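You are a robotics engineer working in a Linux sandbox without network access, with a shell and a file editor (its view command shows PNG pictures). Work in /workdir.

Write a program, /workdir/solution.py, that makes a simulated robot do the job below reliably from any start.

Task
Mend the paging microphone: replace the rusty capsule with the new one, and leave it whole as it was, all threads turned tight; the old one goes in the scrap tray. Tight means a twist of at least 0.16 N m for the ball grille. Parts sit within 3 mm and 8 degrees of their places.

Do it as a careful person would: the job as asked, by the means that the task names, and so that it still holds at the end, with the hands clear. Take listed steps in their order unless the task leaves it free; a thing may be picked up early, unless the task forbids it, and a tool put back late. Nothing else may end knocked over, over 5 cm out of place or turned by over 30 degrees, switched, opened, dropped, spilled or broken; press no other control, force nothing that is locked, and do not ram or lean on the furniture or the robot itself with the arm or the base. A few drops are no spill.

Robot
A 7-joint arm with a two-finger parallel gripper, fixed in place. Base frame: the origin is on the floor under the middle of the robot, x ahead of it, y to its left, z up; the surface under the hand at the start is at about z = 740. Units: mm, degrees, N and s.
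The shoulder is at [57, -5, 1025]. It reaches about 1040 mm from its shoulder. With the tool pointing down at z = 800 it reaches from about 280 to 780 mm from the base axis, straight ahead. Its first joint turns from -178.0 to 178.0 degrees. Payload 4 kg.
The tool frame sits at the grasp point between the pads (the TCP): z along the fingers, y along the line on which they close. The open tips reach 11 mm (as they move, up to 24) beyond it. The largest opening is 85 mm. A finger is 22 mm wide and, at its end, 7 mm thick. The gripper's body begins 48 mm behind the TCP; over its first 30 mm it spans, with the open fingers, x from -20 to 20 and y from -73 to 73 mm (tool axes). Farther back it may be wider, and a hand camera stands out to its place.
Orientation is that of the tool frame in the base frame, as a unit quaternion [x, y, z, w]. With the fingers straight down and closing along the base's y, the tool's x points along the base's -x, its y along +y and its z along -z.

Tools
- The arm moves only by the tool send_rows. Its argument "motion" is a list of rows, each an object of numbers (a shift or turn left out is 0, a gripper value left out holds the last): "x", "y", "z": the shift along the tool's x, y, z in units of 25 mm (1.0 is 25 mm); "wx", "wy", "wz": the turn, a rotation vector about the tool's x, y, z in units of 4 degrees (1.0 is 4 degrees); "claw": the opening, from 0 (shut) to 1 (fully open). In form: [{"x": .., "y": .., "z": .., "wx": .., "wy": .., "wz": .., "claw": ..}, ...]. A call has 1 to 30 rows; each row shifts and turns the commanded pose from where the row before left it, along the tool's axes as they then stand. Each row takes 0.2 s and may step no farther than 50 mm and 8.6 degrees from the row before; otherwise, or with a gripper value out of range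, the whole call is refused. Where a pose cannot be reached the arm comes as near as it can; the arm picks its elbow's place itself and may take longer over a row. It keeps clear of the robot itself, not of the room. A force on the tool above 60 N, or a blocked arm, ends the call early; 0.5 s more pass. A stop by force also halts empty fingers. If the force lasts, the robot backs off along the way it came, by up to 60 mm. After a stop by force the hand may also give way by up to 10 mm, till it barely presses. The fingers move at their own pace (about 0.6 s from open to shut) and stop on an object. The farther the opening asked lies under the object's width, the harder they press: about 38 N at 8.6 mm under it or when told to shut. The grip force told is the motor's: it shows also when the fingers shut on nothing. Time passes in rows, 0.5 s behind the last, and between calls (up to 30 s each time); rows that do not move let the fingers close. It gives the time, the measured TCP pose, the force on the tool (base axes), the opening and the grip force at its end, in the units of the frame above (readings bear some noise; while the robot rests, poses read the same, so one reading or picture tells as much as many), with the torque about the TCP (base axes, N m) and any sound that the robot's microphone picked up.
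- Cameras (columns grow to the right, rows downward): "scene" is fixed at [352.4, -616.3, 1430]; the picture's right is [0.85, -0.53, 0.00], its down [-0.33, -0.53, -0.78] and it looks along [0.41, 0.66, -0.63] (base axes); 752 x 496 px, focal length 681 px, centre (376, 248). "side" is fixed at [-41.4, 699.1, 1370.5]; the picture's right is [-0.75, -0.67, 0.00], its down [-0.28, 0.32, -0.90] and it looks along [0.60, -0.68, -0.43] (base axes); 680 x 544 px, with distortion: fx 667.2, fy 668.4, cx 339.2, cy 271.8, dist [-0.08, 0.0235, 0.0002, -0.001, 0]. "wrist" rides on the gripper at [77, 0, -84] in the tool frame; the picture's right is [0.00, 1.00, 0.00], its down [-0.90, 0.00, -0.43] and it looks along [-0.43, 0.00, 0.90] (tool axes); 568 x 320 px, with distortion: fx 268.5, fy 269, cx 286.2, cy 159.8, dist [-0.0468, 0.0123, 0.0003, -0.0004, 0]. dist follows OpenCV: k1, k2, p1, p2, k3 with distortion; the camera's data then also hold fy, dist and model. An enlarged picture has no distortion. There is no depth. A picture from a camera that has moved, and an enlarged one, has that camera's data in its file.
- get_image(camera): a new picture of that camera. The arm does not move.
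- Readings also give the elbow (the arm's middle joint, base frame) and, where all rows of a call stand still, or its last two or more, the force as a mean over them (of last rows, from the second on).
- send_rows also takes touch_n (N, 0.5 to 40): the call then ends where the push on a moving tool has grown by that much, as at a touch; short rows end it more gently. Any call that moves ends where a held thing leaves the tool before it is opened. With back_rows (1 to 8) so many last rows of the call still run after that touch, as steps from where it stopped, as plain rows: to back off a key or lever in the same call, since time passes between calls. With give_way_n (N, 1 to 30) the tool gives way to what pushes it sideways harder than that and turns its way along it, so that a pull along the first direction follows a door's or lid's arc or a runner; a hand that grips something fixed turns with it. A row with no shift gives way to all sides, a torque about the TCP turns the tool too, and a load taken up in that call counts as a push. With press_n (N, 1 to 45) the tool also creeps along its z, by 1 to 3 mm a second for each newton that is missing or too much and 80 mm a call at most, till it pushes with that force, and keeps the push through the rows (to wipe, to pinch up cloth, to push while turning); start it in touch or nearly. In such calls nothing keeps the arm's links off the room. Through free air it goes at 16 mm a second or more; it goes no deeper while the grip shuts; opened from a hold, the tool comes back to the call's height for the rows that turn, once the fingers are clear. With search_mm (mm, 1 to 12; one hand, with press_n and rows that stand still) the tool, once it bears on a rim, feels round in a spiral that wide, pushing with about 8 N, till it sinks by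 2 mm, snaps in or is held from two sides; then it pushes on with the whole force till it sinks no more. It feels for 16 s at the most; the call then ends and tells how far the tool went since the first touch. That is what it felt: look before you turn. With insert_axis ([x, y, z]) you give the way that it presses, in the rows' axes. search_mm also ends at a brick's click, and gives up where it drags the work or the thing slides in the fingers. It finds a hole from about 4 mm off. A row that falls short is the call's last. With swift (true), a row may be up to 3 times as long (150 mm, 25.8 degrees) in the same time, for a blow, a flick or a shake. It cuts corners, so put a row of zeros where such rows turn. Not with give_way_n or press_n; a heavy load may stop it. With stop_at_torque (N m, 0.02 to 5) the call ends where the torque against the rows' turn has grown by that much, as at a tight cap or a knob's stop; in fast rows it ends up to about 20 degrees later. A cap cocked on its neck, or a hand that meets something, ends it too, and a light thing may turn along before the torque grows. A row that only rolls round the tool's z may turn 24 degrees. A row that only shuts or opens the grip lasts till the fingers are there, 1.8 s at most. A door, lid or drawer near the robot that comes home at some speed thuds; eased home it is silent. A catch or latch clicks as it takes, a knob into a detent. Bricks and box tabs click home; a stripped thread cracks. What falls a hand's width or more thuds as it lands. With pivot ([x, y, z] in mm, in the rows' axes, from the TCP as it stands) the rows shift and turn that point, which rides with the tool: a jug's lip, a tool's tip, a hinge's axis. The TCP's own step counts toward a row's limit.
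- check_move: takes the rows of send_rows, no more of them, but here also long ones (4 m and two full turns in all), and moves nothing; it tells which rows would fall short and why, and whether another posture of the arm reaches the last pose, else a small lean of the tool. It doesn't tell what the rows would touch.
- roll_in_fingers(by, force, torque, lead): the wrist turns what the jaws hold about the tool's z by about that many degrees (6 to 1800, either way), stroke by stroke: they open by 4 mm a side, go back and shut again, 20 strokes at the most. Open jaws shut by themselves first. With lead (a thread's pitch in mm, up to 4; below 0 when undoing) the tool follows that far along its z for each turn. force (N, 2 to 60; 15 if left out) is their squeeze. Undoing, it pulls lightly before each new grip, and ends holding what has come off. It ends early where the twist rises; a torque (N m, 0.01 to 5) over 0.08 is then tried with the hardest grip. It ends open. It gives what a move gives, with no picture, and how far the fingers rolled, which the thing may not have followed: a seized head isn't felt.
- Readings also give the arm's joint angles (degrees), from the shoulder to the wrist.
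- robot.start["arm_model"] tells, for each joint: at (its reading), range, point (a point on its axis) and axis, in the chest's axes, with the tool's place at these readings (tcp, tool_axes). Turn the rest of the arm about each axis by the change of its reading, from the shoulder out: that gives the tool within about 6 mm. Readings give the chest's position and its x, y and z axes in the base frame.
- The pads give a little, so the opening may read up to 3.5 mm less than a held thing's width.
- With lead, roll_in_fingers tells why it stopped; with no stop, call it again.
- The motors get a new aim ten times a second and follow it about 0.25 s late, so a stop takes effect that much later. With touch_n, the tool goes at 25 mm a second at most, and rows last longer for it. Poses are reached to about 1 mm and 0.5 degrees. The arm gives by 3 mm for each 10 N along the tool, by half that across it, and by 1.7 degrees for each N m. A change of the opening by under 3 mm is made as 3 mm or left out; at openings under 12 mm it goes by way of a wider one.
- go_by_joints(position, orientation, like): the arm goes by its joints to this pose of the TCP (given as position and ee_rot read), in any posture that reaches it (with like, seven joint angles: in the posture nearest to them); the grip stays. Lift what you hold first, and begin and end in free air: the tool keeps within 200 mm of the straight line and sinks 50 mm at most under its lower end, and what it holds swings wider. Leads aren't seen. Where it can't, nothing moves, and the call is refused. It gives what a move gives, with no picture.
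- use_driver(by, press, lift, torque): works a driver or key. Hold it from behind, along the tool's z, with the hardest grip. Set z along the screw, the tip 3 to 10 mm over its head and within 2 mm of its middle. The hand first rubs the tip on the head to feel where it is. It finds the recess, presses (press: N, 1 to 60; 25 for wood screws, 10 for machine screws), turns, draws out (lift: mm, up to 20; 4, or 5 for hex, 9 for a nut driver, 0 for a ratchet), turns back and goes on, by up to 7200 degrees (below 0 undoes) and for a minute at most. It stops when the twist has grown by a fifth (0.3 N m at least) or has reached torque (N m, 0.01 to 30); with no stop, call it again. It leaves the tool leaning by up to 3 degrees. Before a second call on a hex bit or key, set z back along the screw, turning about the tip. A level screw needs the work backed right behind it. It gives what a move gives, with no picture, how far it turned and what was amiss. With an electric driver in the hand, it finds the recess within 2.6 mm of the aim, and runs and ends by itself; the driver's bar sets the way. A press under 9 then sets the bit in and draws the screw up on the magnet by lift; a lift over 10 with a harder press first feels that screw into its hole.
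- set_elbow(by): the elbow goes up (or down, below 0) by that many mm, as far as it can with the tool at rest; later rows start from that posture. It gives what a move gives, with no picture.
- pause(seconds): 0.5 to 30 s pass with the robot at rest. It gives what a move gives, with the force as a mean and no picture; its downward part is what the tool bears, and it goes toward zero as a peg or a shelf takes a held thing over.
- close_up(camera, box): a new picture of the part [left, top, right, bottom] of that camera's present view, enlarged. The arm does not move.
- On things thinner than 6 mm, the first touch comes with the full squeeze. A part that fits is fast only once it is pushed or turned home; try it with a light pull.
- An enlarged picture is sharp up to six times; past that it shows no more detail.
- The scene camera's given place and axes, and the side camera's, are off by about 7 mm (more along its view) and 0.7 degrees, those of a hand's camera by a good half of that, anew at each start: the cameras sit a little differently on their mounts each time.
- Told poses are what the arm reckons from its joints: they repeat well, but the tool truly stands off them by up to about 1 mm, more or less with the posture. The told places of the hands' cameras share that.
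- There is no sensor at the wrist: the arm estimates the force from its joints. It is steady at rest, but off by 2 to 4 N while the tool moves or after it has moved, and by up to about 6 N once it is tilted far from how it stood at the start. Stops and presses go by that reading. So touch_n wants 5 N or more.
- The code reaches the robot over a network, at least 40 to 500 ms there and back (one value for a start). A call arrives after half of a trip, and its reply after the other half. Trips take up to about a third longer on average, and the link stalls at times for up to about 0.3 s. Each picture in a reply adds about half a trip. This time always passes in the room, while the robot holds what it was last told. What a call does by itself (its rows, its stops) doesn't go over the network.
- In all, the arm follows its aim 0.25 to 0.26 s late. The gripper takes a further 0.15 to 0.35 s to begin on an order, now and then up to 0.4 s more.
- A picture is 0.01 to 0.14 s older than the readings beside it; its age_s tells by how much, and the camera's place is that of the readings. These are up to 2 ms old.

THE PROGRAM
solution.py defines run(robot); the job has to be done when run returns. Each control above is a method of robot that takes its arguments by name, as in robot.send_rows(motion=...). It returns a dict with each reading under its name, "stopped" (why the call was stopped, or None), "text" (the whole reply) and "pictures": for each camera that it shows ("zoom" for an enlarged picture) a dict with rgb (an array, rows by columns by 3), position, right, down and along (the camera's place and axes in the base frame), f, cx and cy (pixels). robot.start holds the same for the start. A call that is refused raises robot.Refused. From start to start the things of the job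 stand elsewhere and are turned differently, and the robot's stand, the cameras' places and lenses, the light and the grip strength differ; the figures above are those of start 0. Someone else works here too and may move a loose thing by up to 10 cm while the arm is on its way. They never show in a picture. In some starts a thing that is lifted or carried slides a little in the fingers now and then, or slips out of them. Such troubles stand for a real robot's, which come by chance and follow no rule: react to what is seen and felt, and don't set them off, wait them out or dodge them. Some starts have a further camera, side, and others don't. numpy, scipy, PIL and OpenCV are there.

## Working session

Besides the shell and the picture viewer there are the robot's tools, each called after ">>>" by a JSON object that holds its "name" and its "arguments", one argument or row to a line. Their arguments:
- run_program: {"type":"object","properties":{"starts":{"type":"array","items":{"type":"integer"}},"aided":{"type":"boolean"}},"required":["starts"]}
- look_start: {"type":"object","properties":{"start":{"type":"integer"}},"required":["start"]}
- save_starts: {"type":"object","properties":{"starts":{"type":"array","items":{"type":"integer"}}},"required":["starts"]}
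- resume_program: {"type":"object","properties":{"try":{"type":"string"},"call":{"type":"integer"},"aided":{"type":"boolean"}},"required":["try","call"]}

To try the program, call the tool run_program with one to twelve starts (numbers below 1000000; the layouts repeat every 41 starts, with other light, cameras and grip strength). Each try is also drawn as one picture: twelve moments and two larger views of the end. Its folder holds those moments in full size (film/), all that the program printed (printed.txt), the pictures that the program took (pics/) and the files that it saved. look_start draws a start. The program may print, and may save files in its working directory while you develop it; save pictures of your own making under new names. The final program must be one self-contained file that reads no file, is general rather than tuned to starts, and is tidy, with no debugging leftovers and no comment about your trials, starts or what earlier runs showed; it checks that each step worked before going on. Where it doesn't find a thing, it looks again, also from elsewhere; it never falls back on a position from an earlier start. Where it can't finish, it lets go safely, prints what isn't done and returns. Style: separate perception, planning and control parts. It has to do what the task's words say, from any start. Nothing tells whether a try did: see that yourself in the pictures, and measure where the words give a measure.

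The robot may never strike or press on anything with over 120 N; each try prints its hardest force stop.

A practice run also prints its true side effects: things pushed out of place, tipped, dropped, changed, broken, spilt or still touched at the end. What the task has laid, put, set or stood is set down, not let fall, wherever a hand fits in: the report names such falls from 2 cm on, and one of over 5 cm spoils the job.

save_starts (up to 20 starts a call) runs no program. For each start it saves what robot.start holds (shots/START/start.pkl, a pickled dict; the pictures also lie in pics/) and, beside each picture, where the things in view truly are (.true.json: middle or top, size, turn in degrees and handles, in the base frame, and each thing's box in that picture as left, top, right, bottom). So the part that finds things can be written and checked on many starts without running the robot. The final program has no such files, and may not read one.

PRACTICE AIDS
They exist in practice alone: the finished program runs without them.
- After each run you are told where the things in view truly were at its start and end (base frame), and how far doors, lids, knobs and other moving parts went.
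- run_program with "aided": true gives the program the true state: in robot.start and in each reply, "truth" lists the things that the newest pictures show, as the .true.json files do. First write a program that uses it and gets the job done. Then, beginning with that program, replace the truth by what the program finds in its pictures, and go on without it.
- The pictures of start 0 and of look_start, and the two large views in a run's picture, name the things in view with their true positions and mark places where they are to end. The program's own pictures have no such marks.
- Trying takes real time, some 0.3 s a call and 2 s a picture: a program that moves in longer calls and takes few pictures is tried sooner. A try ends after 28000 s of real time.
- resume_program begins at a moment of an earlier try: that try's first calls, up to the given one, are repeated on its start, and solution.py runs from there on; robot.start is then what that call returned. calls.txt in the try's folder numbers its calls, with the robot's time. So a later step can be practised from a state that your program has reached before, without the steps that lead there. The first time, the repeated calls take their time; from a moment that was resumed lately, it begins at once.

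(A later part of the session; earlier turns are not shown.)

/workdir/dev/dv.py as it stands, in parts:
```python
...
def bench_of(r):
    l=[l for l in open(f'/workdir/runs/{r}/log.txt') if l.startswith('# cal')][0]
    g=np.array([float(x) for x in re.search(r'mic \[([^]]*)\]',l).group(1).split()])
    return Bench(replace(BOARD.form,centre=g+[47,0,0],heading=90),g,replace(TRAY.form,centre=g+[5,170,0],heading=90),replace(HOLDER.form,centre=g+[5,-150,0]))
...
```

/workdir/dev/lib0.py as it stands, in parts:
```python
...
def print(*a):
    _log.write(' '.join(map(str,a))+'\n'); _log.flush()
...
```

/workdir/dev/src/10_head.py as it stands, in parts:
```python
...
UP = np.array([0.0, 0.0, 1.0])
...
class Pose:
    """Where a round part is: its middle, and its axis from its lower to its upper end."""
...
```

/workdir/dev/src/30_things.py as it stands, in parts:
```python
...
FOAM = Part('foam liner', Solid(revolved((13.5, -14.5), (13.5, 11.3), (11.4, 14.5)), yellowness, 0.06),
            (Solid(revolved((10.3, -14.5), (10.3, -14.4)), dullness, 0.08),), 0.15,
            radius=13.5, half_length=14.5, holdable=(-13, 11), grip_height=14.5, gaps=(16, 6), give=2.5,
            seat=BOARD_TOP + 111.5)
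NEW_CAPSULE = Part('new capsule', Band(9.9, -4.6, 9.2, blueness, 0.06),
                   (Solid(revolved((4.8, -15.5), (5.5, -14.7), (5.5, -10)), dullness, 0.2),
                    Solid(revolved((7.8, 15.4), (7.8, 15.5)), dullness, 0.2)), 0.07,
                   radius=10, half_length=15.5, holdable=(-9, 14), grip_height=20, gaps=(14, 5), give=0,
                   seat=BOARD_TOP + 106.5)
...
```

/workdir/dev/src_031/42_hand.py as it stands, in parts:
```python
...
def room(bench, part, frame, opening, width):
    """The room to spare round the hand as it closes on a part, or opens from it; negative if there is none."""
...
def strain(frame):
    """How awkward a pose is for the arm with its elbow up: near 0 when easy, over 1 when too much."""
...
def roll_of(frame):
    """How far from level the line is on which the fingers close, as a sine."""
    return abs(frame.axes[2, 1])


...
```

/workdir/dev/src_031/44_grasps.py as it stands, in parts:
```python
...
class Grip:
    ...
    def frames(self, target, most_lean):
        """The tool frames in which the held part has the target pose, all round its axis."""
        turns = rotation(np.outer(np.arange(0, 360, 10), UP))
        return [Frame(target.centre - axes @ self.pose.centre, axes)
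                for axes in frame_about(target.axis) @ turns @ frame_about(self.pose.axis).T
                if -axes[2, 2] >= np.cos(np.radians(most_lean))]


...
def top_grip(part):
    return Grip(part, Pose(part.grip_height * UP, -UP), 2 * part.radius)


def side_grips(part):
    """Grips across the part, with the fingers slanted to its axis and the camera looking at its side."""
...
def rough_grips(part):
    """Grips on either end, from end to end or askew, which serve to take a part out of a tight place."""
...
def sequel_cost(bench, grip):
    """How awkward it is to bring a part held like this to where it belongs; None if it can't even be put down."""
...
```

>>> {"name": "run_program", "arguments": {
  "starts": [11731,4136,154,155,156,157,158,159,160,161,162,163],
  "aided": true
}}

```text
start 11731: the program ran to its end; ended at 510 s after 276 calls; force stops 0; side effects: none; picture: runs/038_start11731/film.png
truly, at the start (base frame, mm): new capsule middle [690.0, -270.0, 769.0], turned -90.0 degrees; ball grille middle [685.0, -120.0, 863.0], turned -90.0 degrees; scrap tray top [690.0, 50.0, 753.0], turned -90.0 degrees
truly, at the end (base frame, mm): new capsule middle [684.0, -120.0, 855.0], turned -110.0 degrees; ball grille middle [684.0, -120.0, 863.0], turned -132.0 degrees; rusty capsule middle [689.0, 49.0, 768.0], turned -78.0 degrees; scrap tray top [690.0, 50.0, 753.0], turned -90.0 degrees; paging microphone middle [684.0, -120.0, 797.0], turned -89.0 degrees; microphone board middle [730.0, -120.0, 744.0], turned -90.0 degrees; capsule holder middle [690.0, -270.0, 754.0], turned -90.0 degrees; scrap tray middle [690.0, 50.0, 760.0], turned -90.0 degrees
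The microphone is mended.

start 4136: the program ran to its end; ended at 428 s after 263 calls; force stops 0; side effects: none; picture: runs/038_start4136/film.png
truly, at the start (base frame, mm): new capsule middle [608.0, -525.0, 750.0], turned -78.0 degrees; ball grille middle [585.0, -270.0, 863.0], turned -90.0 degrees; scrap tray top [590.0, -100.0, 753.0], turned -90.0 degrees; paging microphone middle [585.0, -270.0, 797.0], turned -90.0 degrees; scrap tray middle [590.0, -100.0, 760.0], turned -90.0 degrees; microphone board middle [630.0, -270.0, 744.0], turned -90.0 degrees; capsule holder middle [590.0, -420.0, 754.0], turned -90.0 degrees
truly, at the end (base frame, mm): new capsule middle [584.0, -269.0, 855.0], turned 171.0 degrees; ball grille middle [584.0, -269.0, 863.0], turned -53.0 degrees; rusty capsule middle [589.0, -99.0, 768.0], turned -65.0 degrees; scrap tray top [590.0, -100.0, 753.0], turned -90.0 degrees; paging microphone middle [584.0, -269.0, 797.0], turned -90.0 degrees; microphone board middle [630.0, -270.0, 744.0], turned -90.0 degrees; capsule holder middle [590.0, -420.0, 754.0], turned -90.0 degrees; scrap tray middle [590.0, -100.0, 760.0], turned -90.0 degrees
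The microphone is mended.

start 154: the program ran to its end; ended at 514 s after 340 calls; force stops 0; side effects: none; picture: runs/038_start154/film.png
truly, at the start (base frame, mm): new capsule middle [695.0, -408.0, 759.0], turned 85.0 degrees; ball grille middle [685.0, -220.0, 863.0], turned -90.0 degrees; scrap tray top [690.0, -50.0, 753.0], turned -90.0 degrees
truly, at the end (base frame, mm): new capsule middle [685.0, -220.0, 855.0], turned 141.0 degrees; ball grille middle [685.0, -220.0, 863.0], turned -45.0 degrees; rusty capsule middle [688.0, -49.0, 768.0], turned -70.0 degrees; scrap tray top [690.0, -50.0, 753.0], turned -90.0 degrees; paging microphone middle [685.0, -220.0, 797.0], turned -90.0 degrees; microphone board middle [730.0, -220.0, 744.0], turned -90.0 degrees; capsule holder middle [690.0, -370.0, 754.0], turned -90.0 degrees; scrap tray middle [690.0, -50.0, 760.0], turned -90.0 degrees
Mishap: stopped in row 5: the held thing left the tool; the commanded pose is now the measured one
Mishap: stopped in row 5: the held thing left the tool; the commanded pose is now the measured one
The microphone is mended.

start 155: the program ran to its end; ended at 632 s after 333 calls; force stops 0; side effects: none; picture: runs/038_start155/film.png
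truly, at the start (base frame, mm): new capsule middle [540.0, -314.0, 759.0], turned -75.0 degrees; ball grille middle [535.0, -220.0, 863.0], turned -90.0 degrees; scrap tray top [540.0, -50.0, 753.0], turned -90.0 degrees
truly, at the end (base frame, mm): new capsule middle [534.0, -219.0, 855.0], turned 86.0 degrees; ball grille middle [534.0, -219.0, 863.0], turned -54.0 degrees; rusty capsule middle [539.0, -50.0, 768.0], turned -75.0 degrees; scrap tray top [540.0, -50.0, 753.0], turned -90.0 degrees; paging microphone middle [534.0, -219.0, 797.0], turned -90.0 degrees; microphone board middle [580.0, -220.0, 744.0], turned -90.0 degrees; capsule holder middle [540.0, -370.0, 754.0], turned -90.0 degrees; scrap tray middle [540.0, -50.0, 760.0], turned -90.0 degrees
The microphone is mended.

start 156: the program ran to its end; ended at 569 s after 335 calls; force stops 0; side effects: none; picture: runs/038_start156/film.png
truly, at the start (base frame, mm): new capsule middle [686.0, -470.0, 755.0], turned -91.0 degrees; ball grille middle [685.0, -220.0, 863.0], turned -90.0 degrees; scrap tray top [690.0, -50.0, 753.0], turned -90.0 degrees; paging microphone middle [685.0, -220.0, 797.0], turned -90.0 degrees; capsule holder middle [690.0, -370.0, 754.0], turned -90.0 degrees
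truly, at the end (base frame, mm): new capsule middle [686.0, -220.0, 855.0], turned 81.0 degrees; ball grille middle [686.0, -220.0, 863.0], turned -56.0 degrees; rusty capsule middle [690.0, -49.0, 768.0], turned -76.0 degrees; scrap tray top [690.0, -50.0, 753.0], turned -90.0 degrees; paging microphone middle [686.0, -220.0, 797.0], turned -90.0 degrees; microphone board middle [730.0, -220.0, 744.0], turned -90.0 degrees; capsule holder middle [690.0, -370.0, 754.0], turned -90.0 degrees; scrap tray middle [690.0, -50.0, 760.0], turned -90.0 degrees
Mishap: the foam liner has been moved
The microphone is mended.

start 157: the program ran to its end; ended at 573 s after 337 calls; force stops 0; side effects: none; picture: runs/038_start157/film.png
truly, at the start (base frame, mm): new capsule middle [597.0, -357.0, 759.0], turned 87.0 degrees; ball grille middle [585.0, -170.0, 863.0], turned -90.0 degrees; scrap tray top [590.0, 0.0, 753.0], turned -90.0 degrees; paging microphone middle [585.0, -170.0, 797.0], turned -90.0 degrees; scrap tray middle [590.0, 0.0, 760.0], turned -90.0 degrees; microphone board middle [630.0, -170.0, 744.0], turned -90.0 degrees
truly, at the end (base frame, mm): new capsule middle [584.0, -171.0, 855.0], turned -109.0 degrees; ball grille middle [584.0, -171.0, 863.0], turned -54.0 degrees; rusty capsule middle [589.0, 0.0, 768.0], turned -72.0 degrees; scrap tray top [590.0, 0.0, 753.0], turned -90.0 degrees; paging microphone middle [584.0, -171.0, 797.0], turned -90.0 degrees; microphone board middle [630.0, -170.0, 744.0], turned -90.0 degrees; capsule holder middle [590.0, -320.0, 754.0], turned -90.0 degrees; scrap tray middle [590.0, 0.0, 760.0], turned -90.0 degrees
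Mishap: stopped in row 4: the held thing left the tool; the commanded pose is now the measured one
The microphone is mended.

start 158: the program ran to its end; ended at 603 s after 367 calls; force stops 0; side effects: none; picture: runs/038_start158/film.png
truly, at the start (base frame, mm): new capsule middle [686.0, -395.0, 759.0], turned 106.0 degrees; ball grille middle [685.0, -170.0, 863.0], turned -90.0 degrees; scrap tray top [690.0, 0.0, 753.0], turned -90.0 degrees; paging microphone middle [685.0, -170.0, 797.0], turned -90.0 degrees; scrap tray middle [690.0, 0.0, 760.0], turned -90.0 degrees
truly, at the end (base frame, mm): new capsule middle [687.0, -171.0, 855.0], turned -33.0 degrees; ball grille middle [687.0, -171.0, 863.0], turned -41.0 degrees; rusty capsule middle [689.0, 0.0, 768.0], turned -76.0 degrees; scrap tray top [691.0, 0.0, 753.0], turned -90.0 degrees; paging microphone middle [687.0, -171.0, 797.0], turned -90.0 degrees; microphone board middle [731.0, -170.0, 744.0], turned -90.0 degrees; capsule holder middle [691.0, -320.0, 754.0], turned -90.0 degrees; scrap tray middle [691.0, 0.0, 760.0], turned -90.0 degrees
Mishap: stopped in row 1: the held thing left the tool; the commanded pose is now the measured one
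Mishap: the new capsule did not go into its socket
The microphone is mended.

start 159: the program ran to its end; ended at 476 s after 269 calls; force stops 0; side effects: none; picture: runs/038_start159/film.png
truly, at the start (base frame, mm): new capsule middle [609.0, -525.0, 750.0], turned -78.0 degrees; ball grille middle [585.0, -270.0, 863.0], turned -90.0 degrees; scrap tray top [590.0, -100.0, 753.0], turned -90.0 degrees
truly, at the end (base frame, mm): new capsule middle [586.0, -269.0, 855.0], turned 0.0 degrees; ball grille middle [586.0, -269.0, 863.0], turned -150.0 degrees; rusty capsule middle [590.0, -99.0, 768.0], turned -73.0 degrees; scrap tray top [590.0, -100.0, 753.0], turned -90.0 degrees; paging microphone middle [586.0, -269.0, 797.0], turned -90.0 degrees; microphone board middle [630.0, -270.0, 744.0], turned -90.0 degrees; capsule holder middle [590.0, -420.0, 754.0], turned -90.0 degrees; scrap tray middle [590.0, -100.0, 760.0], turned -90.0 degrees
The microphone is mended.

start 160: the program ran to its end; ended at 869 s after 493 calls; force stops 0; side effects: none; picture: runs/038_start160/film.png
truly, at the start (base frame, mm): new capsule middle [654.0, -221.0, 759.0], turned -83.0 degrees; ball grille middle [635.0, -120.0, 863.0], turned -90.0 degrees; scrap tray top [640.0, 50.0, 753.0], turned -90.0 degrees; capsule holder middle [640.0, -270.0, 754.0], turned -90.0 degrees; paging microphone middle [635.0, -120.0, 797.0], turned -90.0 degrees; microphone board middle [680.0, -120.0, 744.0], turned -90.0 degrees
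truly, at the end (base frame, mm): new capsule middle [636.0, -120.0, 855.0], turned -100.0 degrees; ball grille middle [636.0, -120.0, 863.0], turned -155.0 degrees; rusty capsule middle [638.0, 49.0, 768.0], turned -28.0 degrees; scrap tray top [639.0, 50.0, 753.0], turned -90.0 degrees; paging microphone middle [636.0, -120.0, 797.0], turned -90.0 degrees; microphone board middle [681.0, -120.0, 744.0], turned -90.0 degrees; capsule holder middle [641.0, -270.0, 754.0], turned -90.0 degrees; scrap tray middle [639.0, 50.0, 760.0], turned -90.0 degrees
Mishap: stopped in row 5: the held thing left the tool; the commanded pose is now the measured one
Mishap: stopped in row 2: the held thing left the tool; the commanded pose is now the measured one
Mishap: the ball grille has been moved
The microphone is mended.

start 161: the program ran to its end; ended at 496 s after 305 calls; force stops 0; side effects: none; picture: runs/038_start161/film.png
truly, at the start (base frame, mm): new capsule middle [649.0, -418.0, 759.0], turned 45.0 degrees; ball grille middle [635.0, -220.0, 863.0], turned -90.0 degrees; scrap tray top [640.0, -50.0, 753.0], turned -90.0 degrees; paging microphone middle [635.0, -220.0, 797.0], turned -90.0 degrees; scrap tray middle [640.0, -50.0, 760.0], turned -90.0 degrees; microphone board middle [680.0, -220.0, 744.0], turned -90.0 degrees; capsule holder middle [640.0, -370.0, 754.0], turned -90.0 degrees
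truly, at the end (base frame, mm): new capsule middle [636.0, -220.0, 855.0], turned -106.0 degrees; ball grille middle [636.0, -220.0, 863.0], turned -41.0 degrees; rusty capsule middle [639.0, -50.0, 768.0], turned -69.0 degrees; scrap tray top [640.0, -50.0, 753.0], turned -90.0 degrees; paging microphone middle [636.0, -220.0, 797.0], turned -90.0 degrees; microphone board middle [680.0, -220.0, 744.0], turned -90.0 degrees; capsule holder middle [640.0, -370.0, 754.0], turned -90.0 degrees; scrap tray middle [640.0, -50.0, 760.0], turned -90.0 degrees
Mishap: stopped in row 1: the held thing left the tool; the commanded pose is now the measured one
The microphone is mended.

start 162: the program ran to its end; ended at 457 s after 278 calls; force stops 0; side effects: none; picture: runs/038_start162/film.png
truly, at the start (base frame, mm): new capsule middle [587.0, -350.0, 759.0], turned -169.0 degrees; ball grille middle [585.0, -120.0, 863.0], turned -90.0 degrees; scrap tray top [590.0, 50.0, 753.0], turned -90.0 degrees; scrap tray middle [590.0, 50.0, 760.0], turned -90.0 degrees
truly, at the end (base frame, mm): new capsule middle [584.0, -121.0, 855.0], turned 80.0 degrees; ball grille middle [584.0, -121.0, 863.0], turned -70.0 degrees; rusty capsule middle [588.0, 51.0, 768.0], turned -67.0 degrees; scrap tray top [590.0, 50.0, 753.0], turned -90.0 degrees; paging microphone middle [584.0, -121.0, 797.0], turned -90.0 degrees; microphone board middle [630.0, -120.0, 744.0], turned -90.0 degrees; capsule holder middle [590.0, -270.0, 754.0], turned -90.0 degrees; scrap tray middle [590.0, 50.0, 760.0], turned -90.0 degrees
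The microphone is mended.

start 163: the program ran to its end; ended at 1597 s after 898 calls; force stops 0; side effects: none; picture: runs/038_start163/film.png
truly, at the start (base frame, mm): new capsule middle [736.0, -394.0, 759.0], turned 131.0 degrees; ball grille middle [685.0, -170.0, 863.0], turned -90.0 degrees; scrap tray top [690.0, 0.0, 753.0], turned -90.0 degrees
truly, at the end (base frame, mm): new capsule middle [686.0, -169.0, 855.0], turned 10.0 degrees; ball grille middle [686.0, -169.0, 863.0], turned -108.0 degrees; rusty capsule middle [689.0, 1.0, 768.0], turned -75.0 degrees; scrap tray top [690.0, 0.0, 753.0], turned -90.0 degrees; paging microphone middle [686.0, -169.0, 797.0], turned -91.0 degrees; microphone board middle [730.0, -170.0, 744.0], turned -90.0 degrees; capsule holder middle [690.0, -320.0, 754.0], turned -90.0 degrees; scrap tray middle [690.0, 0.0, 760.0], turned -90.0 degrees
Mishap: the new capsule has been moved
Mishap: stopped in row 1: the held thing left the tool; the commanded pose is now the measured one
Mishap: stopped in row 5: the held thing left the tool; the commanded pose is now the measured one
The microphone is mended.
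```

```bash
cd /workdir; dev/lg.sh 038 | cut -c1-420
```

```text
== 038_start11731 >off >off >off >capsule >press >foam >grille low6.0 T0.04 T0.02 T0.64 | mic  684. -120.  797. -89.0
== 038_start154 >off >off >off >capsule (sl130 le40 tw-58 ro0.00 op34) 
   !! MISHAP in fit_capsule stopped in row 5: the held thing left the tool; the commanded pose is now the measured one >capsule (sl110 le20 tw114 ro0.00 op34) >capsule (sl60 le30 tw72 ro0.00 op34) 
   !! MISHAP in fit_capsule stopped in row 5: the held thing left the tool; the commanded pose is now the measured one >capsule (sl60 le31 tw90 ro0.00 op34) >press >foam >grille T0.79 | mic  685. -220.  797. -90.0
== 038_start155 >off >off >off >capsule (sl110 le20 tw-51 ro0.00 op34) >capsule (sl60 le29 tw72 ro0.00 op34) >press >foam LT >grille low3.3 T0.04 T0.21 T0.26 T0.27 T0.17 T0.25 T0.27 T0.12 T0.28 T0.62 | mic  534. -219.  797. -90.0
== 038_start156 >off 
   # inhand ball grille [0. 0. 4.] [-0. -0. -1.] slide [ 1.1 -0.7 2.8] tilt 0 1 >off >off >capsule (sl130 le18 tw-48 ro0.16 op34) >capsule (sl60 le30 tw-73 ro0.00 op34) low4.3 >press >foam 
   !! MISHAP in look_again the foam liner has been moved >foam 
   # examine foam liner [ 547. -338.8 754.5] -> None LT >grille 
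   # inhand ball grille [ 0.2 -0. 4.1] [-0. -0. -1.] slide [0. 0.6 4.2] tilt 0 1 low5.9 T0.03 T0.17 T0.27 T0.25 T0.34 | mic  686. -220.  797. -90.0
== 038_start157 >off >off >off >capsule (sl75 le16 tw125 ro0.00 op34) >press >foam LT >off 
   !! MISHAP in take_off stopped in row 4: the held thing left the tool; the commanded pose is now the measured one 
   # inhand foam liner [ 0. 0. 14.5] [-0. -0. -1.] slide [ 2.6 -0.4 1.6] tilt 0 5 >foam >grille low7.0 T0.3 T0.28 T0.21 T0.3 T0.54 | mic  584. -171.  797. -90.0
== 038_start158 >off >off >off >capsule (sl110 le20 tw-26 ro0.00 op34) 
   !! MISHAP in fit_capsule stopped in row 1: the held thing left the tool; the commanded pose is now the measured one >capsule (sl110 le20 tw-18 ro0.00 op34) >capsule (sl60 le29 tw71 ro0.00 op34) low8.6 
   !! MISHAP in fit_capsule the new capsule did not go into its socket 
   # inhand new capsule [ 4.6 -0. 23.1] [-0.87 0. -0.5 ] slide [ 2.8 -0.4 2.6] tilt 90 90 >capsule (sl60 le30 tw71 ro0.00 op34) low3.7 >press >foam LT >grille low4.3 T0.28 T0.28 T0.49 | mic  687. -171.  797. -90.0
== 038_start159 >off >off >off >capsule (sl50 le41 tw53 ro0.17 op34) >press >foam >grille low7.1 T0.22 T0.3 | mic  586. -269.  797. -90.0
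== 038_start160 >off 
   !! MISHAP in take_off stopped in row 5: the held thing left the tool; the commanded pose is now the measured one >off >off >capsule (sl90 le0 tw-64 ro0.00 op34) >capsule (sl60 le30 tw71 ro0.00 op34) low5.3 >press >foam >grille (sl105E le10 tw9 ro0.07 op85) 
   # inhand ball grille [0.1 0. 4.8] [-0.68 0.68 0.26] slide [0.7 0.1 0.5] tilt 109 115 >grille (sl120 le23 tw27 ro0.04 op85) 
   # inhand ball grille [ 0.7 -0. 4.6] [0.87 0. 0.5 ] slide [-2.7 0.7 -0.6] tilt 109 108 >grille (sl135 le26 tw65 ro0.00 op85) >grille (sl45 le64 tw-69 ro0.00 op85) 
   !! MISHAP in fit_grille stopped in row 2: the held thing left the tool; the commanded pose is now the measured one >grille (sl135 le13 tw14 ro0.17 op85) >grille (sl45 le64 tw-66 ro0.00 op85) >grille 
   !! MISHAP in look_again the ball grille has been moved >grille low7.0 T0.04 T0.38 | mic  636. -120.  797. -90.0
== 038_start161 >off >off >off >capsule (sl40 le49 tw60 ro0.00 op34) low4.3 >press >foam 
   !! MISHAP in fit_foam stopped in row 1: the held thing left the tool; the commanded pose is now the measured one low-4.3 >foam LT >grille low3.9 T0.02 T0.04 T0.34 | mic  636. -220.  797. -90.0
== 038_start162 >off >off >off >capsule (sl75 le15 tw-121 ro0.00 op34) >press >foam LT >grille low6.7 T0.18 T0.24 T0.28 T0.27 T0.5 | mic  584. -121.  797. -90.0
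== 038_start163 >off >off >off >capsule (sl110 le21 tw-12 ro0.00 op34) >capsule (sl60 le30 tw71 ro0.00 op34) 
   !! MISHAP in look_again the new capsule has been moved >capsule (sl60 le30 tw74 ro0.00 op34) 
   !! MISHAP in find_microphone stopped in row 1: the held thing left the tool; the commanded pose is now the measured one >capsule (sl180 le0 tw72 ro0.00 op34) >capsule (sl180 le0 tw-21 ro0.00 op34) >capsule 
   # examine new capsule [ 548.3 -169.8 755.5] -> [ 548. -169.5 755.5] tilt180 h0 err[ 1. -0.5 -31.5] ttilt180 (sl180 le0 tw-21 ro0.00 op34) 
   # again new capsule [ 548.1 -169.8 755.5] tilt180 h0 err[ 1.1 -0.8 -31.5] ttilt180 d [ 0. -0.3 0. ] >capsule (sl180 le0 tw-21 ro0.00 op34) >capsule (sl180 le0 tw-21 ro0.00 op34) 
   # inhand new capsule [ 0. 0. 19.6] [0. 0. 1.] slide [-0.5 0.2 6.5] tilt 180 178 low6.5 >capsule (sl180 le0 tw-21 ro0.00 op34) >capsule (sl180 le0 tw-21 ro0.00 op34) >capsule 
   # examine new capsule [ 548.3 -169.8 755.5] -> [ 549.4 -169.2 755.5] tilt180 h0 err[ 1.4 0.8 -31.5] ttilt179 (sl180 le0 tw-21 ro0.00 op34) 
   # again new capsule [ 549.7 -169.5 755.5] tilt180 h0 err[ 1.7 0.5 -31.5] ttilt179 d [ 0.3 -0.2 0. ] >capsule (sl180 le0 tw-21 ro0.00 op34) >capsule (sl180 le0 tw-21 ro0.00 op34) >capsule (sl180 le0 tw-21 ro0.00 op34) >capsule 
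   # examine new capsule [ 548.3 -169.8 755.5] -> [ 548.5 -169.3 755.5] tilt180 h0 err[ 0.5 -0.3 -31.5] ttilt180 (sl180 le0 tw-21 ro0.00 op34) 
   # again new capsule [ 548.6 -169.5 755.5] tilt180 h0 err[ 0.6 -0.5 -31.5] ttilt180 d [ 0.2 -0.2 0. ] >capsule (sl180 le0 tw-21 ro0.00 op34) >capsule (sl180 le0 tw-21 ro0.00 op34) low3.2 >capsule (sl180 le0 tw-21 ro0.00 op34) >capsule 
   # examine new capsule [ 548.3 -169.8 755.5] -> [ 548.5 -168.8 755.5] tilt180 h0 err[ 0.5 1.2 -31.5] ttilt180 (sl180 le0 tw-21 ro0.00 op34) 
   # again new capsule [ 548.5 -169.4 755.5] tilt180 h0 err[ 0.5 0.6 -31.5] ttilt180 d [ 0. -0.6 0. ] >capsule 
   # examine new capsule [ 548.3 -169.8 755.5] -> [ 548.5 -169.3 755.5] tilt180 h0 err[ 0.5 -0.3 -31.5] ttilt180 (sl180 le0 tw-21 ro0.00 op34) 
   # again new capsule [ 548.6 -169.5 755.5] tilt180 h0 err[ 0.6 -0.5 -31.5] ttilt180 d [ 0.2 -0.2 0. ] >capsule (sl180 le0 tw-21 ro0.00 op34) >capsule (sl180 le0 tw-21 ro0.00 op34) >capsule 
   # examine new capsule [ 548.3 -169.8 755.5] -> [ 548.8 -169.7 755.5] tilt180 h0 err[ 0.8 -0.7 -31.5] ttilt180 (sl180 le0 tw-21 ro0.00 op34) 
   # again new capsule [ 548.8 -169.7 755.5] tilt180 h0 err[ 0.8 -0.7 -31.5] ttilt180 d [ 0. -0. 0.] 
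   !! MISHAP in fit_capsule stopped in row 5: the held thing left the tool; the commanded pose is now the measured one >capsule (sl60 le30 tw-85 ro0.00 op34) low3.7 >press >foam 
   # inhand foam liner [-0.1 -0. 15. ] [-0. -0. -1.] slide [-0.1 -0.2 5.1] tilt 0 0 >grille low5.4 T0.85 | mic  686. -169.  797. -91.0
== 038_start4136 >off >off >off >capsule (sl40 le50 tw53 ro0.17 op34) >press >foam >grille T0.41 | mic  584. -269.  797. -90.0
```

```bash
cd /workdir; cat dev/dv.py | head -40; cat dev/src/42_hand.py; grep -n "# plan" runs/038_start163/log.txt | head -8; grep "# cal" runs/038_start163/log.txt
```

```text
import glob,pickle,json,sys
_src=''.join(open(f).read() for f in sorted(glob.glob('/workdir/dev/src/*.py')))
exec(compile(_src,'solution','exec'),globals())
np.set_printoptions(precision=2,suppress=True,linewidth=200)
def load(f,m=np.zeros(6),hide=True):
    d=pickle.load(open(f,'rb')); L=d['last']; hand=Frame(np.array(L['position']),Rotation.from_quat(L['ee_rot']).as_matrix())
    wrist=np.linalg.norm(np.array(d['pic']['position'])-hand.origin)<130
    v=View(d['pic'],m)
    if wrist and hide: v.hide_fingers(hand,L['gripper_width'])
    v.name=f; v.raw=d['pic']['rgb']; v.truth={t['name']:t for t in d['truth'] or [] if 'centre' in t}
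    v.hand=hand; v.w=L['gripper_width']; return v
def draw(v,items=(),cue=None,txt=''):
    im=(255*(v.raw[:,:,::-1]/255)**0.7).astype(np.uint8).copy()
    if cue is not None: im=cv2.cvtColor(cv2.normalize(cue,None,0,255,cv2.NORM_MINMAX).astype(np.uint8),cv2.COLOR_GRAY2BGR)
    cv2.drawContours(im,cv2.findContours(1-v.open,cv2.RETR_LIST,cv2.CHAIN_APPROX_SIMPLE)[0],-1,(255,0,255),1)
    for shape,pose in items:
        F=pose if isinstance(pose,Frame) else pose.frame; P,N=shape.outline((v.origin-F.origin)@F.axes)
        for u in np.clip(v.project(F.points(P)),-1e4,1e4): cv2.circle(im,tuple((u*8).astype(int)),8,(0,255,255),-1,cv2.LINE_AA,3)
        for u in find_edges(v,shape,F,1.2).pixels: cv2.circle(im,tuple((u*8).astype(int)),8,(0,0,255),-1,cv2.LINE_AA,3)
    cv2.putText(im,txt,(4,18),0,0.6,(0,255,255),2)
    return im
def tile(ims,n,w,out='/workdir/dev/m.png'):
    h=int(w*ims[0].shape[0]/ims[0].shape[1]); ims=[cv2.resize(i,(w,h),interpolation=cv2.INTER_AREA) for i in ims]
    while len(ims)%n: ims.append(ims[0]*0)
    cv2.imwrite(out,np.vstack([np.hstack(ims[i:i+n]) for i in range(0,len(ims),n)]))
def truth(s):
    T={}
    for f in glob.glob(f'/workdir/shots/{s}/pics/*.true.json'):
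        for t in json.load(open(f))['things']:
            if 'centre' in t: T[t['name']]=t
    return T
def mount(r): return np.array([float(x) for x in re.search(r'mount \[([^]]*)\]',open(f'/workdir/runs/{r}/log.txt').read()).group(1).split()])
def bench_of(r):
    l=[l for l in open(f'/workdir/runs/{r}/log.txt') if l.startswith('# cal')][0]
    g=np.array([float(x) for x in re.search(r'mic \[([^]]*)\]',l).group(1).split()])
    return Bench(replace(BOARD.form,centre=g+[47,0,0],heading=90),g,replace(TRAY.form,centre=g+[5,170,0],heading=90),replace(HOLDER.form,centre=g+[5,-150,0]))
def examines(r):
    """(part, point, files) of each examine in a run's log"""
    fs=[]
    for l in open(f'/workdir/runs/{r}/log.txt'):
# ======================================================================================
# Planning: room for the hand, and ease for the arm
# ======================================================================================

UPPER_ARM, FOREARM, HAND_LENGTH = 421.0, 314.0, 310.0
PAD_HALF_WIDTH, PAD_LENGTH = 11.0, 37.0


def box_points(xs, ys, zs, spacing):
    ticks = [np.linspace(low, high, int(np.ceil(abs(high - low) / spacing)) + 1) for low, high in (xs, ys, zs)]
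    return box_corners(*ticks)


HAND_BODY = np.vstack([box_points((-20, 20), (-73, 73), (-78, -48), 20),
                       box_points((-43, 43), (-43, 43), (-300, -78), 24),
                       box_points((-62, -40), (-25, 25), (-130, -90), 20),
                       box_points((62, 98), (-18, 18), (-115, -82), 18),
                       box_points((40, 80), (-45, 45), (-165, -140), 20)])


@cache
def finger_points(opening):
    tip, inner, across = fingertip_reach(opening), opening / 2, (-PAD_HALF_WIDTH, PAD_HALF_WIDTH)
    finger = np.vstack([box_points(across, (inner, inner + 7.5), (tip - 4, tip), 4),
                        box_points(across, (inner, inner + 15), (tip - PAD_LENGTH, tip - 6), 8),
                        box_points((-20, 20), (inner, inner + 32), (-48, tip - 33), 14)])
    return np.vstack([finger, finger * [1, -1, 1]])


EMPTY_HAND = np.vstack([finger_points(0), finger_points(85), HAND_BODY])


def clearance(points, prisms):
    return min(float(prism.distance(points).min()) for prism in prisms)


def room(bench, part, frame, opening, width):
    """The room to spare round the hand as it closes on a part, or opens from it; negative if there is none."""
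    fingers = frame.points(np.vstack([finger_points(opening), finger_points(width)]))
    surfaces, obstacles = bench.surfaces(), bench.obstacles(without=part)
    under = clearance(fingers, surfaces) - 1.4
    around = min(clearance(fingers, obstacles) - 1.2, clearance(frame.points(HAND_BODY), surfaces + obstacles) - 10)
    return around if under >= 0 else min(under, around)


def strain(frame):
    """How awkward a pose is for the arm with its elbow up: near 0 when easy, over 1 when too much."""
    along = frame.axes[:, 2]
    line = frame.origin - HAND_LENGTH * along - SHOULDER
    span = np.linalg.norm(line)
    level = unit(np.cross(UP, line))
    sag = np.arccos(np.clip((span ** 2 + FOREARM ** 2 - UPPER_ARM ** 2) / (2 * span * FOREARM), -1, 1))
    forearm = rotation(level * np.degrees(sag)) @ unit(line)
    hinge = unit(np.cross(forearm, along))
    loads = [(span - 530) / 187, (angle_between(forearm, along) - 65) / 47, angle_between(hinge, level) / 125,
             angle_between(hinge, -frame.axes[:, 1]) / 160, attitude(frame)[0] / 155]
    return float(np.sum(np.power(loads, 6)))


def lean_of(frame):
    return angle_between(frame.axes[:, 2], -UP)


def roll_of(frame):
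    """How far from level the line is on which the fingers close, as a sine."""
    return abs(frame.axes[2, 1])


def travel_height(bench, start, goal, points):
    """The lowest height at which the tool passes over everything with these points of it."""
    path = [start] + straight_path(start, goal, 25, 15)
    height, headroom = min(start.origin[2], goal.origin[2]), bench.headroom()
    while height < 1060 and any(clearance(frame.at_height(height).points(points), headroom) < 0 for frame in path):
        height += 8
    return height


def route(bench, stations, points):
    """Waypoints that lead up, across and down from each station to the next."""
    waypoints = []
    for start, goal in zip(stations, stations[1:]):
        height = travel_height(bench, start, goal, points)
        waypoints += [frame.at_height(max(frame.origin[2], height)) for frame in (start, goal)] + [goal]
    return waypoints


def low_stations(bench, start, goal, points):
    """Stations that keep a carried part low: it rises to the neck, or sinks from it, right beside the microphone."""
    microphone = bench.microphone
    inner, outer = sorted((start, goal), key=lambda frame: level_distance(frame.origin, microphone))
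    if level_distance(inner.origin, microphone) > 60 or level_distance(outer.origin, microphone) < 130:
        return [start, goal]
    spot = microphone + np.copysign(105, bench.left @ (outer.origin - microphone)) * bench.left
    beside = Frame(spot, rotation((azimuth(spot) - azimuth(inner.origin)) * UP) @ inner.axes)
    beside = beside.at_height(travel_height(bench, beside, beside, points))
    return [start, beside, goal] if strain(beside) < max(1, 1.5 * strain(inner)) else [start, goal]


def viewpoint(bench, target, distance, twist, lean=0.0):
    """The tool aimed at a target from above; it leans outward as far as the arm needs, and keeps off everything."""
    def aimed(angle, back):
        axes = tool_axes(azimuth(target) + twist, angle * bearing(azimuth(target) - 90))
        return Frame(target - back * axes[:, 2], axes)

    def fits(frame):
        span = np.linalg.norm(frame.origin - HAND_LENGTH * frame.axes[:, 2] - SHOULDER)
        return span < 690 and (bench is None or clearance(frame.points(EMPTY_HAND), bench.headroom()) >= 0)

    options = [aimed(lean + more, distance + back) for back in range(0, 200, 20) for more in range(0, 31, 5)]
    return next(filter(fits, options), options[-1])


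156:# plan 12 sl110 le21 tw-12 ro0.00 op34 c6.1 strain0.20
193:# plan 12 sl60 le30 tw71 ro0.00 op34 c2.6 strain0.28
221:# plan 12 sl60 le30 tw74 ro0.00 op34 c2.6 strain0.25
256:# plan 12 sl180 le0 tw72 ro0.00 op34 c11.1 strain0.06
293:# plan 12 sl180 le0 tw-21 ro0.00 op34 c10.9 strain0.01
330:# plan 12 sl180 le0 tw-21 ro0.00 op34 c10.9 strain0.01
367:# plan 12 sl180 le0 tw-21 ro0.00 op34 c10.9 strain0.01
405:# plan 12 sl180 le0 tw-21 ro0.00 op34 c10.9 strain0.01
# cal mount [ 4.52 -2.23 -1.72  0.14  0.14 -0.  ] mic [ 685.5 -169.6  749. ] board [ 733.3 -169.1  749. ] tray [690.2   1.4 771. ] holder [ 691.2 -319.8  760. ] cap [ 741.1 -399.   759. ]
```

```bash
cd /workdir; cat dev/src/35_bench.py dev/src/40_paths.py; sed -n 28,60p dev/src/30_things.py
```

```text
@dataclass
class Bench:
    """What has been seen of the bench."""
    board: Prism
    microphone: np.ndarray
    tray: Prism = None
    holder: Prism = None
    stack: list = field(default_factory=list)       # the parts on the microphone, from below
    loose: dict = field(default_factory=dict)       # the last seen poses of the parts that are not
    blocked: list = field(default_factory=list)     # spots on which nothing could be set down

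    @property
    def away(self):
        """The level direction across the board that leads away from the robot."""
        across = bearing(self.board.heading + 90)
        return across * np.sign(across @ self.board.centre)

    @property
    def left(self):
        return np.cross(UP, self.away)

    @property
    def summit(self):
        """The height of the microphone as it stands now."""
        return max([NECK_TOP] + [part.seat + part.half_length for part in self.stack])

    def place(self, back, left):
        """A point on the table, measured from the middle of the board."""
        return at_height(self.board.centre + back * self.away + left * self.left, TABLE_TOP)

    def floor(self, point):
        if self.in_tray(point):
            return TRAY_FLOOR
        if self.holder and self.holder.margin(point) < -self.holder.rounding / 2:
            return self.holder.top - 6.5
        return BOARD_TOP if self.board.margin(point) < 0 else TABLE_TOP

    def in_tray(self, point):
        return self.tray is not None and self.tray.margin(point) < -self.tray.wall

    def in_work_area(self, point):
        """Whether a point is on or round the board, and short of whatever stands behind it."""
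        offset = point - self.board.centre
        back, aside = offset @ self.away, abs(offset @ self.left)
        return -420 < back < 140 and aside < (350 if back > -40 else 520)

    def surfaces(self):
        """What things rest on."""
        found = [Prism(self.board.centre, TABLE_TOP, 5000), self.board]
        return found + ([replace(self.tray, top=TRAY_FLOOR, wall=0)] if self.tray else [])

    def obstacles(self, without=None):
        mounted = [(part.radius, part.seat + part.half_length) for part in self.stack if part is not without]
        found = [Prism(self.microphone, top, radius) for radius, top in (*STAND_PROFILE, *mounted)]
        found += [Prism(pose.centre, pose.centre[2] + part.rest_height(pose.axis), part.radius,
                        part.half_length * np.hypot(*pose.axis[:2]) / 2, heading=heading_of(pose.axis))
                  for part, pose in self.loose.items() if part is not without]
        return found + [self.behind()] + [prism for prism in (self.tray, self.holder) if prism]

    def behind(self):
        """The space behind the board, where other things stand."""
        return replace(self.board, centre=self.place(345, 0), top=1010, half_length=700, half_width=200)

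    def headroom(self):
        """What a travelling hand keeps out of: the space of the loose things, and that round the microphone."""
        girth = 55 if GRILLE in self.stack else 40
        return [Prism(self.board.centre, BOARD_TOP + 62, 5000), Prism(self.microphone, self.summit + 14, girth),
                self.behind()]

    def look_of(self, part, point):
        """What a part looks like at this point."""
        return RUSTY_ON_RED if part is RUSTY_CAPSULE and self.in_tray(point) else part

    def screened(self, view, look):
        """The part of a view in which this look tells the rusty capsule: the tray, or all but the tray."""
        if look is RUSTY_ON_RED:
            return view.within(view.hull(self.tray.corners(spare=-1)))
        if look is RUSTY_CAPSULE:
            return view.within(1 - view.hull(self.tray.corners(spare=3)))
        return view

    def sightings(self, view, part):
        """The points of the work area at which this view may show the part, the likeliest first."""
        height = BOARD_TOP + part.radius
        looks = (RUSTY_ON_RED, part) if part is RUSTY_CAPSULE else (part,)
        points = [view.point_at(pixel, height) for look in looks
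                  for pixel in blobs(self.screened(view, look), look, view.point_at(view.size / 2, height))]
        taken = [(pose.centre, other.radius) for other, pose in self.loose.items() if other is not part]
        return [point for point in points if self.in_work_area(point)
                and all(level_distance(point, centre) > radius for centre, radius in taken)]


# ======================================================================================
# Planning: paths
# ======================================================================================

SHOULDER = np.array([60.0, 0.0, 1025.0])


def azimuth(point):
    return heading_of(point - SHOULDER)


def tool_axes(heading, lean=np.zeros(3)):
    """The tool pointing down with its camera toward the heading, then turned by the level rotation vector `lean`."""
    return rotation(lean) @ np.column_stack([bearing(heading), bearing(heading - 90), -UP])


def attitude(frame):
    """The inverse of tool_axes: the camera's heading from the arm's own, and the lean."""
    lean = swing(-UP, frame.axes[:, 2])
    return wrapped(heading_of(lean.T @ frame.axes[:, 0]) - azimuth(frame.origin)), rotation_vector(lean)


def above(point, z, twist=0.0):
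    """The tool pointing down over a point, its camera `twist` degrees from facing away from the robot."""
    return Frame(at_height(point, z), tool_axes(azimuth(point) + twist))


def turn_between(a, b):
    return float(np.linalg.norm(rotation_vector(a.axes.T @ b.axes)))


def straight_path(start, goal, step, turn):
    """Frames along the straight line, on which the camera never swings past the side that faces the robot."""
    (twist0, lean0), (twist1, lean1) = attitude(start), attitude(goal)
    heading0, heading1 = twist0 + azimuth(start.origin), twist1 + azimuth(goal.origin)
    sweep = np.hypot(heading1 - heading0, np.linalg.norm(lean1 - lean0))
    count = max(1, int(np.ceil(max(np.linalg.norm(goal.origin - start.origin) / step, sweep / turn))))
    return [Frame(start.origin + share * (goal.origin - start.origin),
                  tool_axes(heading0 + share * (heading1 - heading0), lean0 + share * (lean1 - lean0)))
            for share in np.arange(1, count + 1) / count]


def rows_through(frames):
    rows = []
    for a, b in zip(frames, frames[1:]):
        values = [*((b.origin - a.origin) @ a.axes / 25), *(rotation_vector(a.axes.T @ b.axes) / 4)]
        rows.append(dict(zip(('x', 'y', 'z', 'wx', 'wy', 'wz'), np.round(values, 6).tolist())))
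    return rows



    def seated(self, microphone):
        return Pose(at_height(microphone, self.seat))

    def rest_height(self, axis):
        """The height of its middle over a level surface when it stands or lies with this axis."""
        return self.half_length if abs(axis[2]) > 0.9 else self.radius


BALL = [(24.8 * np.cos(a), 24.8 * np.sin(a)) for a in np.radians(np.arange(-48, 90, 8))]
GRILLE_RESTS = (0, 108.7, 142.5, 180)       # the tilts at which it comes to rest on a level surface
GRILLE = Part('ball grille', Solid(revolved(*BALL, (25.7, -1.5), (25.7, 1.5), (15.5, -24.5)), speckle, 0.06, play=0.5),
              (), 0.1, radius=26, half_length=25, holdable=(-2, 2), grip_height=4, gaps=(33, 10), give=0,
              seat=BOARD_TOP + 115, lying_tilt=GRILLE_RESTS[1])
FOAM = Part('foam liner', Solid(revolved((13.5, -14.5), (13.5, 11.3), (11.4, 14.5)), yellowness, 0.06),
            (Solid(revolved((10.3, -14.5), (10.3, -14.4)), dullness, 0.08),), 0.15,
            radius=13.5, half_length=14.5, holdable=(-13, 11), grip_height=14.5, gaps=(16, 6), give=2.5,
            seat=BOARD_TOP + 111.5)
NEW_CAPSULE = Part('new capsule', Band(9.9, -4.6, 9.2, blueness, 0.06),
                   (Solid(revolved((4.8, -15.5), (5.5, -14.7), (5.5, -10)), dullness, 0.2),
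                    Solid(revolved((7.8, 15.4), (7.8, 15.5)), dullness, 0.2)), 0.07,
                   radius=10, half_length=15.5, holdable=(-9, 14), grip_height=20, gaps=(14, 5), give=0,
                   seat=BOARD_TOP + 106.5)
RUSTY_CAPSULE = replace(NEW_CAPSULE, name='rusty capsule', stands_out=0.08,
                        shape=Solid(revolved((5.5, -15.5), (10, -9.5), (10, 14.5), (9, 15.5)), redness, 0.02))
RUSTY_ON_RED = replace(RUSTY_CAPSULE, shape=replace(RUSTY_CAPSULE.shape, measure=paleness, contrast=0.06))
BASE = Solid(revolved((59.95, 6.4), (59.95, 14.7)), darkness, 0.06)


@dataclass(frozen=True, eq=False)
class Prism:
    """An upright block on the table; its footprint is a rounded rectangle, or only the wall round one."""
    centre: np.ndarray
```

```bash
cd /workdir; cat > dev/t36.py <<'E'
exec(open('/workdir/dev/dv.py').read())
b=bench_of('038_start163'); b.stack=[]
for part in (NEW_CAPSULE,FOAM):
  for spot in ([548.3,-169.8],[548,-50],[420,-170]):
    pose=Pose(np.array([*spot,740+part.half_length]),-UP)
    print(part.name,spot)
    for grip in (top_grip(part),*side_grips(part),*rough_grips(part)):
        fr=grip.frames(pose,52)
        if not fr: continue
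        ok=[f for f in fr if roll_of(f)<.45 and strain(f)<3]
        ax=grip.pose.axis
        sp=[min(room(b,part,f,grip.width+part.gaps[0],grip.width) for _ in [0]) for f in ok]
        print(f'  sl{np.degrees(np.arccos(-ax[2])):.0f} x{ax[0]:.2f} c{grip.pose.centre} n{len(fr)} roll{min(map(roll_of,fr)):.2f} ok{len(ok)} seq',sequel_cost(b,grip),'room',sp and round(max(sp),1))
    break
E
python3 dev/t36.py | head -60
```

```text
new capsule [548.3, -169.8]
  sl135 x-0.71 c[ 5.41  0.   23.44] n36 roll0.00 ok20 seq 4.516308028883939 room 38.0
  sl135 x-0.71 c[ 7.53  0.   21.32] n36 roll0.00 ok20 seq 4.515400290251902 room -0.5
  sl135 x-0.71 c[ 9.65  0.   19.19] n36 roll0.00 ok20 seq 4.5146343969122285 room -3.5
  sl135 x-0.71 c[11.77  0.   17.07] n36 roll0.00 ok20 seq 4.513996476771711 room -6.5
  sl135 x-0.71 c[13.89  0.   14.95] n36 roll0.00 ok20 seq 4.513473896786093 room -9.5
  sl135 x-0.71 c[16.01  0.   12.83] n36 roll0.00 ok20 seq 4.513055172963038 room -12.5
  sl135 x-0.71 c[ 1.87  0.   24.14] n36 roll0.00 ok20 seq 4.517329338623141 room 41.0
  sl135 x-0.71 c[ 3.99  0.   22.02] n36 roll0.00 ok20 seq 4.516268771439258 room 38.0
  sl135 x-0.71 c[ 6.11  0.   19.9 ] n36 roll0.00 ok20 seq 4.515364885955657 room -0.5
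  sl135 x-0.71 c[ 8.23  0.   17.78] n36 roll0.00 ok20 seq 4.514602508040863 room -3.5
  sl135 x-0.71 c[10.36  0.   15.66] n36 roll0.00 ok20 seq 4.5139677954449615 room -6.5
  sl135 x-0.71 c[12.48  0.   13.54] n36 roll0.00 ok20 seq 4.5134481423012645 room -9.5
  sl135 x-0.71 c[14.6   0.   11.42] n36 roll0.00 ok20 seq 4.513032089379872 room -12.5
  sl135 x-0.71 c[ 0.46  0.   22.73] n36 roll0.00 ok20 seq 4.517295049331014 room 41.0
  sl135 x-0.71 c[ 2.58  0.   20.61] n36 roll0.00 ok21 seq 4.516237826329704 room 38.0
  sl135 x-0.71 c[ 4.7   0.   18.49] n36 roll0.00 ok21 seq 4.515336986717595 room -0.5
  sl135 x-0.71 c[ 6.82  0.   16.37] n36 roll0.00 ok21 seq 4.514577384221505 room -3.5
  sl135 x-0.71 c[ 8.94  0.   14.24] n36 roll0.00 ok21 seq 4.513945201784071 room -6.5
  sl135 x-0.71 c[11.06  0.   12.12] n36 roll0.00 ok21 seq 4.513427856327955 room -9.5
  sl135 x-0.71 c[13.18  0.   10.  ] n36 roll0.00 ok21 seq 4.513013909247432 room -12.5
  sl130 x0.77 c[-4.93  0.   23.37] n36 roll0.00 ok20 seq 5.193834890452068 room -5.6
  sl130 x0.77 c[-7.23  0.   21.45] n36 roll0.00 ok20 seq 5.191718595991351 room -8.6
  sl130 x0.77 c[-9.52  0.   19.52] n36 roll0.00 ok20 seq 5.1896621198966075 room -11.6
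  sl130 x0.77 c[-11.82   0.    17.59] n36 roll0.00 ok20 seq 5.1876600183330295 room -14.6
  sl130 x0.77 c[-14.12   0.    15.66] n36 roll0.00 ok20 seq 5.185707445531247 room -17.6
  sl130 x0.77 c[-16.42   0.    13.73] n36 roll0.00 ok20 seq 5.183800102496605 room -20.6
  sl130 x0.77 c[-0.96  0.   24.09] n36 roll0.00 ok20 seq 5.19856614422952 room -2.1
  sl130 x0.77 c[-3.26  0.   22.16] n36 roll0.00 ok20 seq 5.196396732804766 room -5.1
  sl130 x0.77 c[-5.56  0.   20.23] n36 roll0.00 ok20 seq 5.194294463251149 room -8.1
  sl130 x0.77 c[-7.85  0.   18.31] n36 roll0.00 ok20 seq 5.192253146336575 room -11.1
  sl130 x0.77 c[-10.15   0.    16.38] n36 roll0.00 ok20 seq 5.1902672531578675 room -14.1
  sl130 x0.77 c[-12.45   0.    14.45] n36 roll0.00 ok20 seq 5.188331859987294 room -17.1
  sl130 x0.77 c[-14.75   0.    12.52] n36 roll0.00 ok20 seq 5.186442596569631 room -20.1
  sl130 x0.77 c[ 0.52  0.   22.72] n36 roll0.00 ok20 seq 5.200925488855176 room -1.9
  sl130 x0.77 c[-1.78  0.   20.79] n36 roll0.00 ok20 seq 5.198774432091279 room -4.9
  sl130 x0.77 c[-4.08  0.   18.86] n36 roll0.00 ok20 seq 5.196691244321557 room -7.9
  sl130 x0.77 c[-6.38  0.   16.94] n36 roll0.00 ok20 seq 5.194669697794811 room -10.9
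  sl130 x0.77 c[-8.68  0.   15.01] n36 roll0.00 ok20 seq 5.192704228089689 room -13.9
  sl130 x0.77 c[-10.97   0.    13.08] n36 roll0.00 ok20 seq 5.190789878820393 room -16.9
  sl130 x0.77 c[-13.27   0.    11.15] n36 roll0.00 ok20 seq 5.1889222497937615 room -19.9
  sl180 x0.00 c[ 0  0 20] n36 roll0.00 ok33 seq 9.527302909627183 room 52.5
  sl180 x0.00 c[ 0  0 27] n36 roll0.00 ok33 seq 9.521883587715365 room 55.8
  sl180 x0.00 c[-6  0 20] n36 roll0.00 ok33 seq 9.52276672457632 room 58.0
  sl180 x0.00 c[-6  0 27] n36 roll0.00 ok33 seq 9.518167772704118 room 61.0
  sl180 x0.00 c[ 6  0 20] n36 roll0.00 ok33 seq 9.531807162386357 room 47.2
  sl180 x0.00 c[ 6  0 27] n36 roll0.00 ok33 seq 9.525638327460861 room 50.7
foam liner [548.3, -169.8]
  sl135 x-0.71 c[ 2.65  0.   25.63] n36 roll0.00 ok20 seq 4.517654246100992 room 40.5
  sl135 x-0.71 c[ 4.77  0.   23.51] n36 roll0.00 ok20 seq 4.516553253969292 room 37.5
  sl135 x-0.71 c[ 6.89  0.   21.39] n36 roll0.00 ok20 seq 4.515612715343546 room -0.6
  sl135 x-0.71 c[ 9.02  0.   19.27] n36 roll0.00 ok20 seq 4.51481712949358 room -3.6
  sl135 x-0.71 c[11.14  0.   17.15] n36 roll0.00 ok20 seq 4.514152352258032 room -6.6
  sl135 x-0.71 c[13.26  0.   15.03] n36 roll0.00 ok20 seq 4.513605498810566 room -9.6
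  sl135 x-0.71 c[-0.88  0.   26.34] n36 roll0.00 ok20 seq 4.518867352862646 room 43.5
  sl135 x-0.71 c[ 1.24  0.   24.22] n36 roll0.00 ok20 seq 4.517595176769154 room 40.5
  sl135 x-0.71 c[ 3.36  0.   22.1 ] n36 roll0.00 ok20 seq 4.516499879355596 room 37.5
  sl135 x-0.71 c[ 5.48  0.   19.98] n36 roll0.00 ok20 seq 4.51556454467576 room -0.6
  sl135 x-0.71 c[ 7.6   0.   17.85] n36 roll0.00 ok20 seq 4.514773713080643 room -3.6
  sl135 x-0.71 c[ 9.72  0.   15.73] n36 roll0.00 ok20 seq 4.514113278064088 room -6.6Exception ignored on flushing sys.stdout:
BrokenPipeError: [Errno 32] Broken pipe
```

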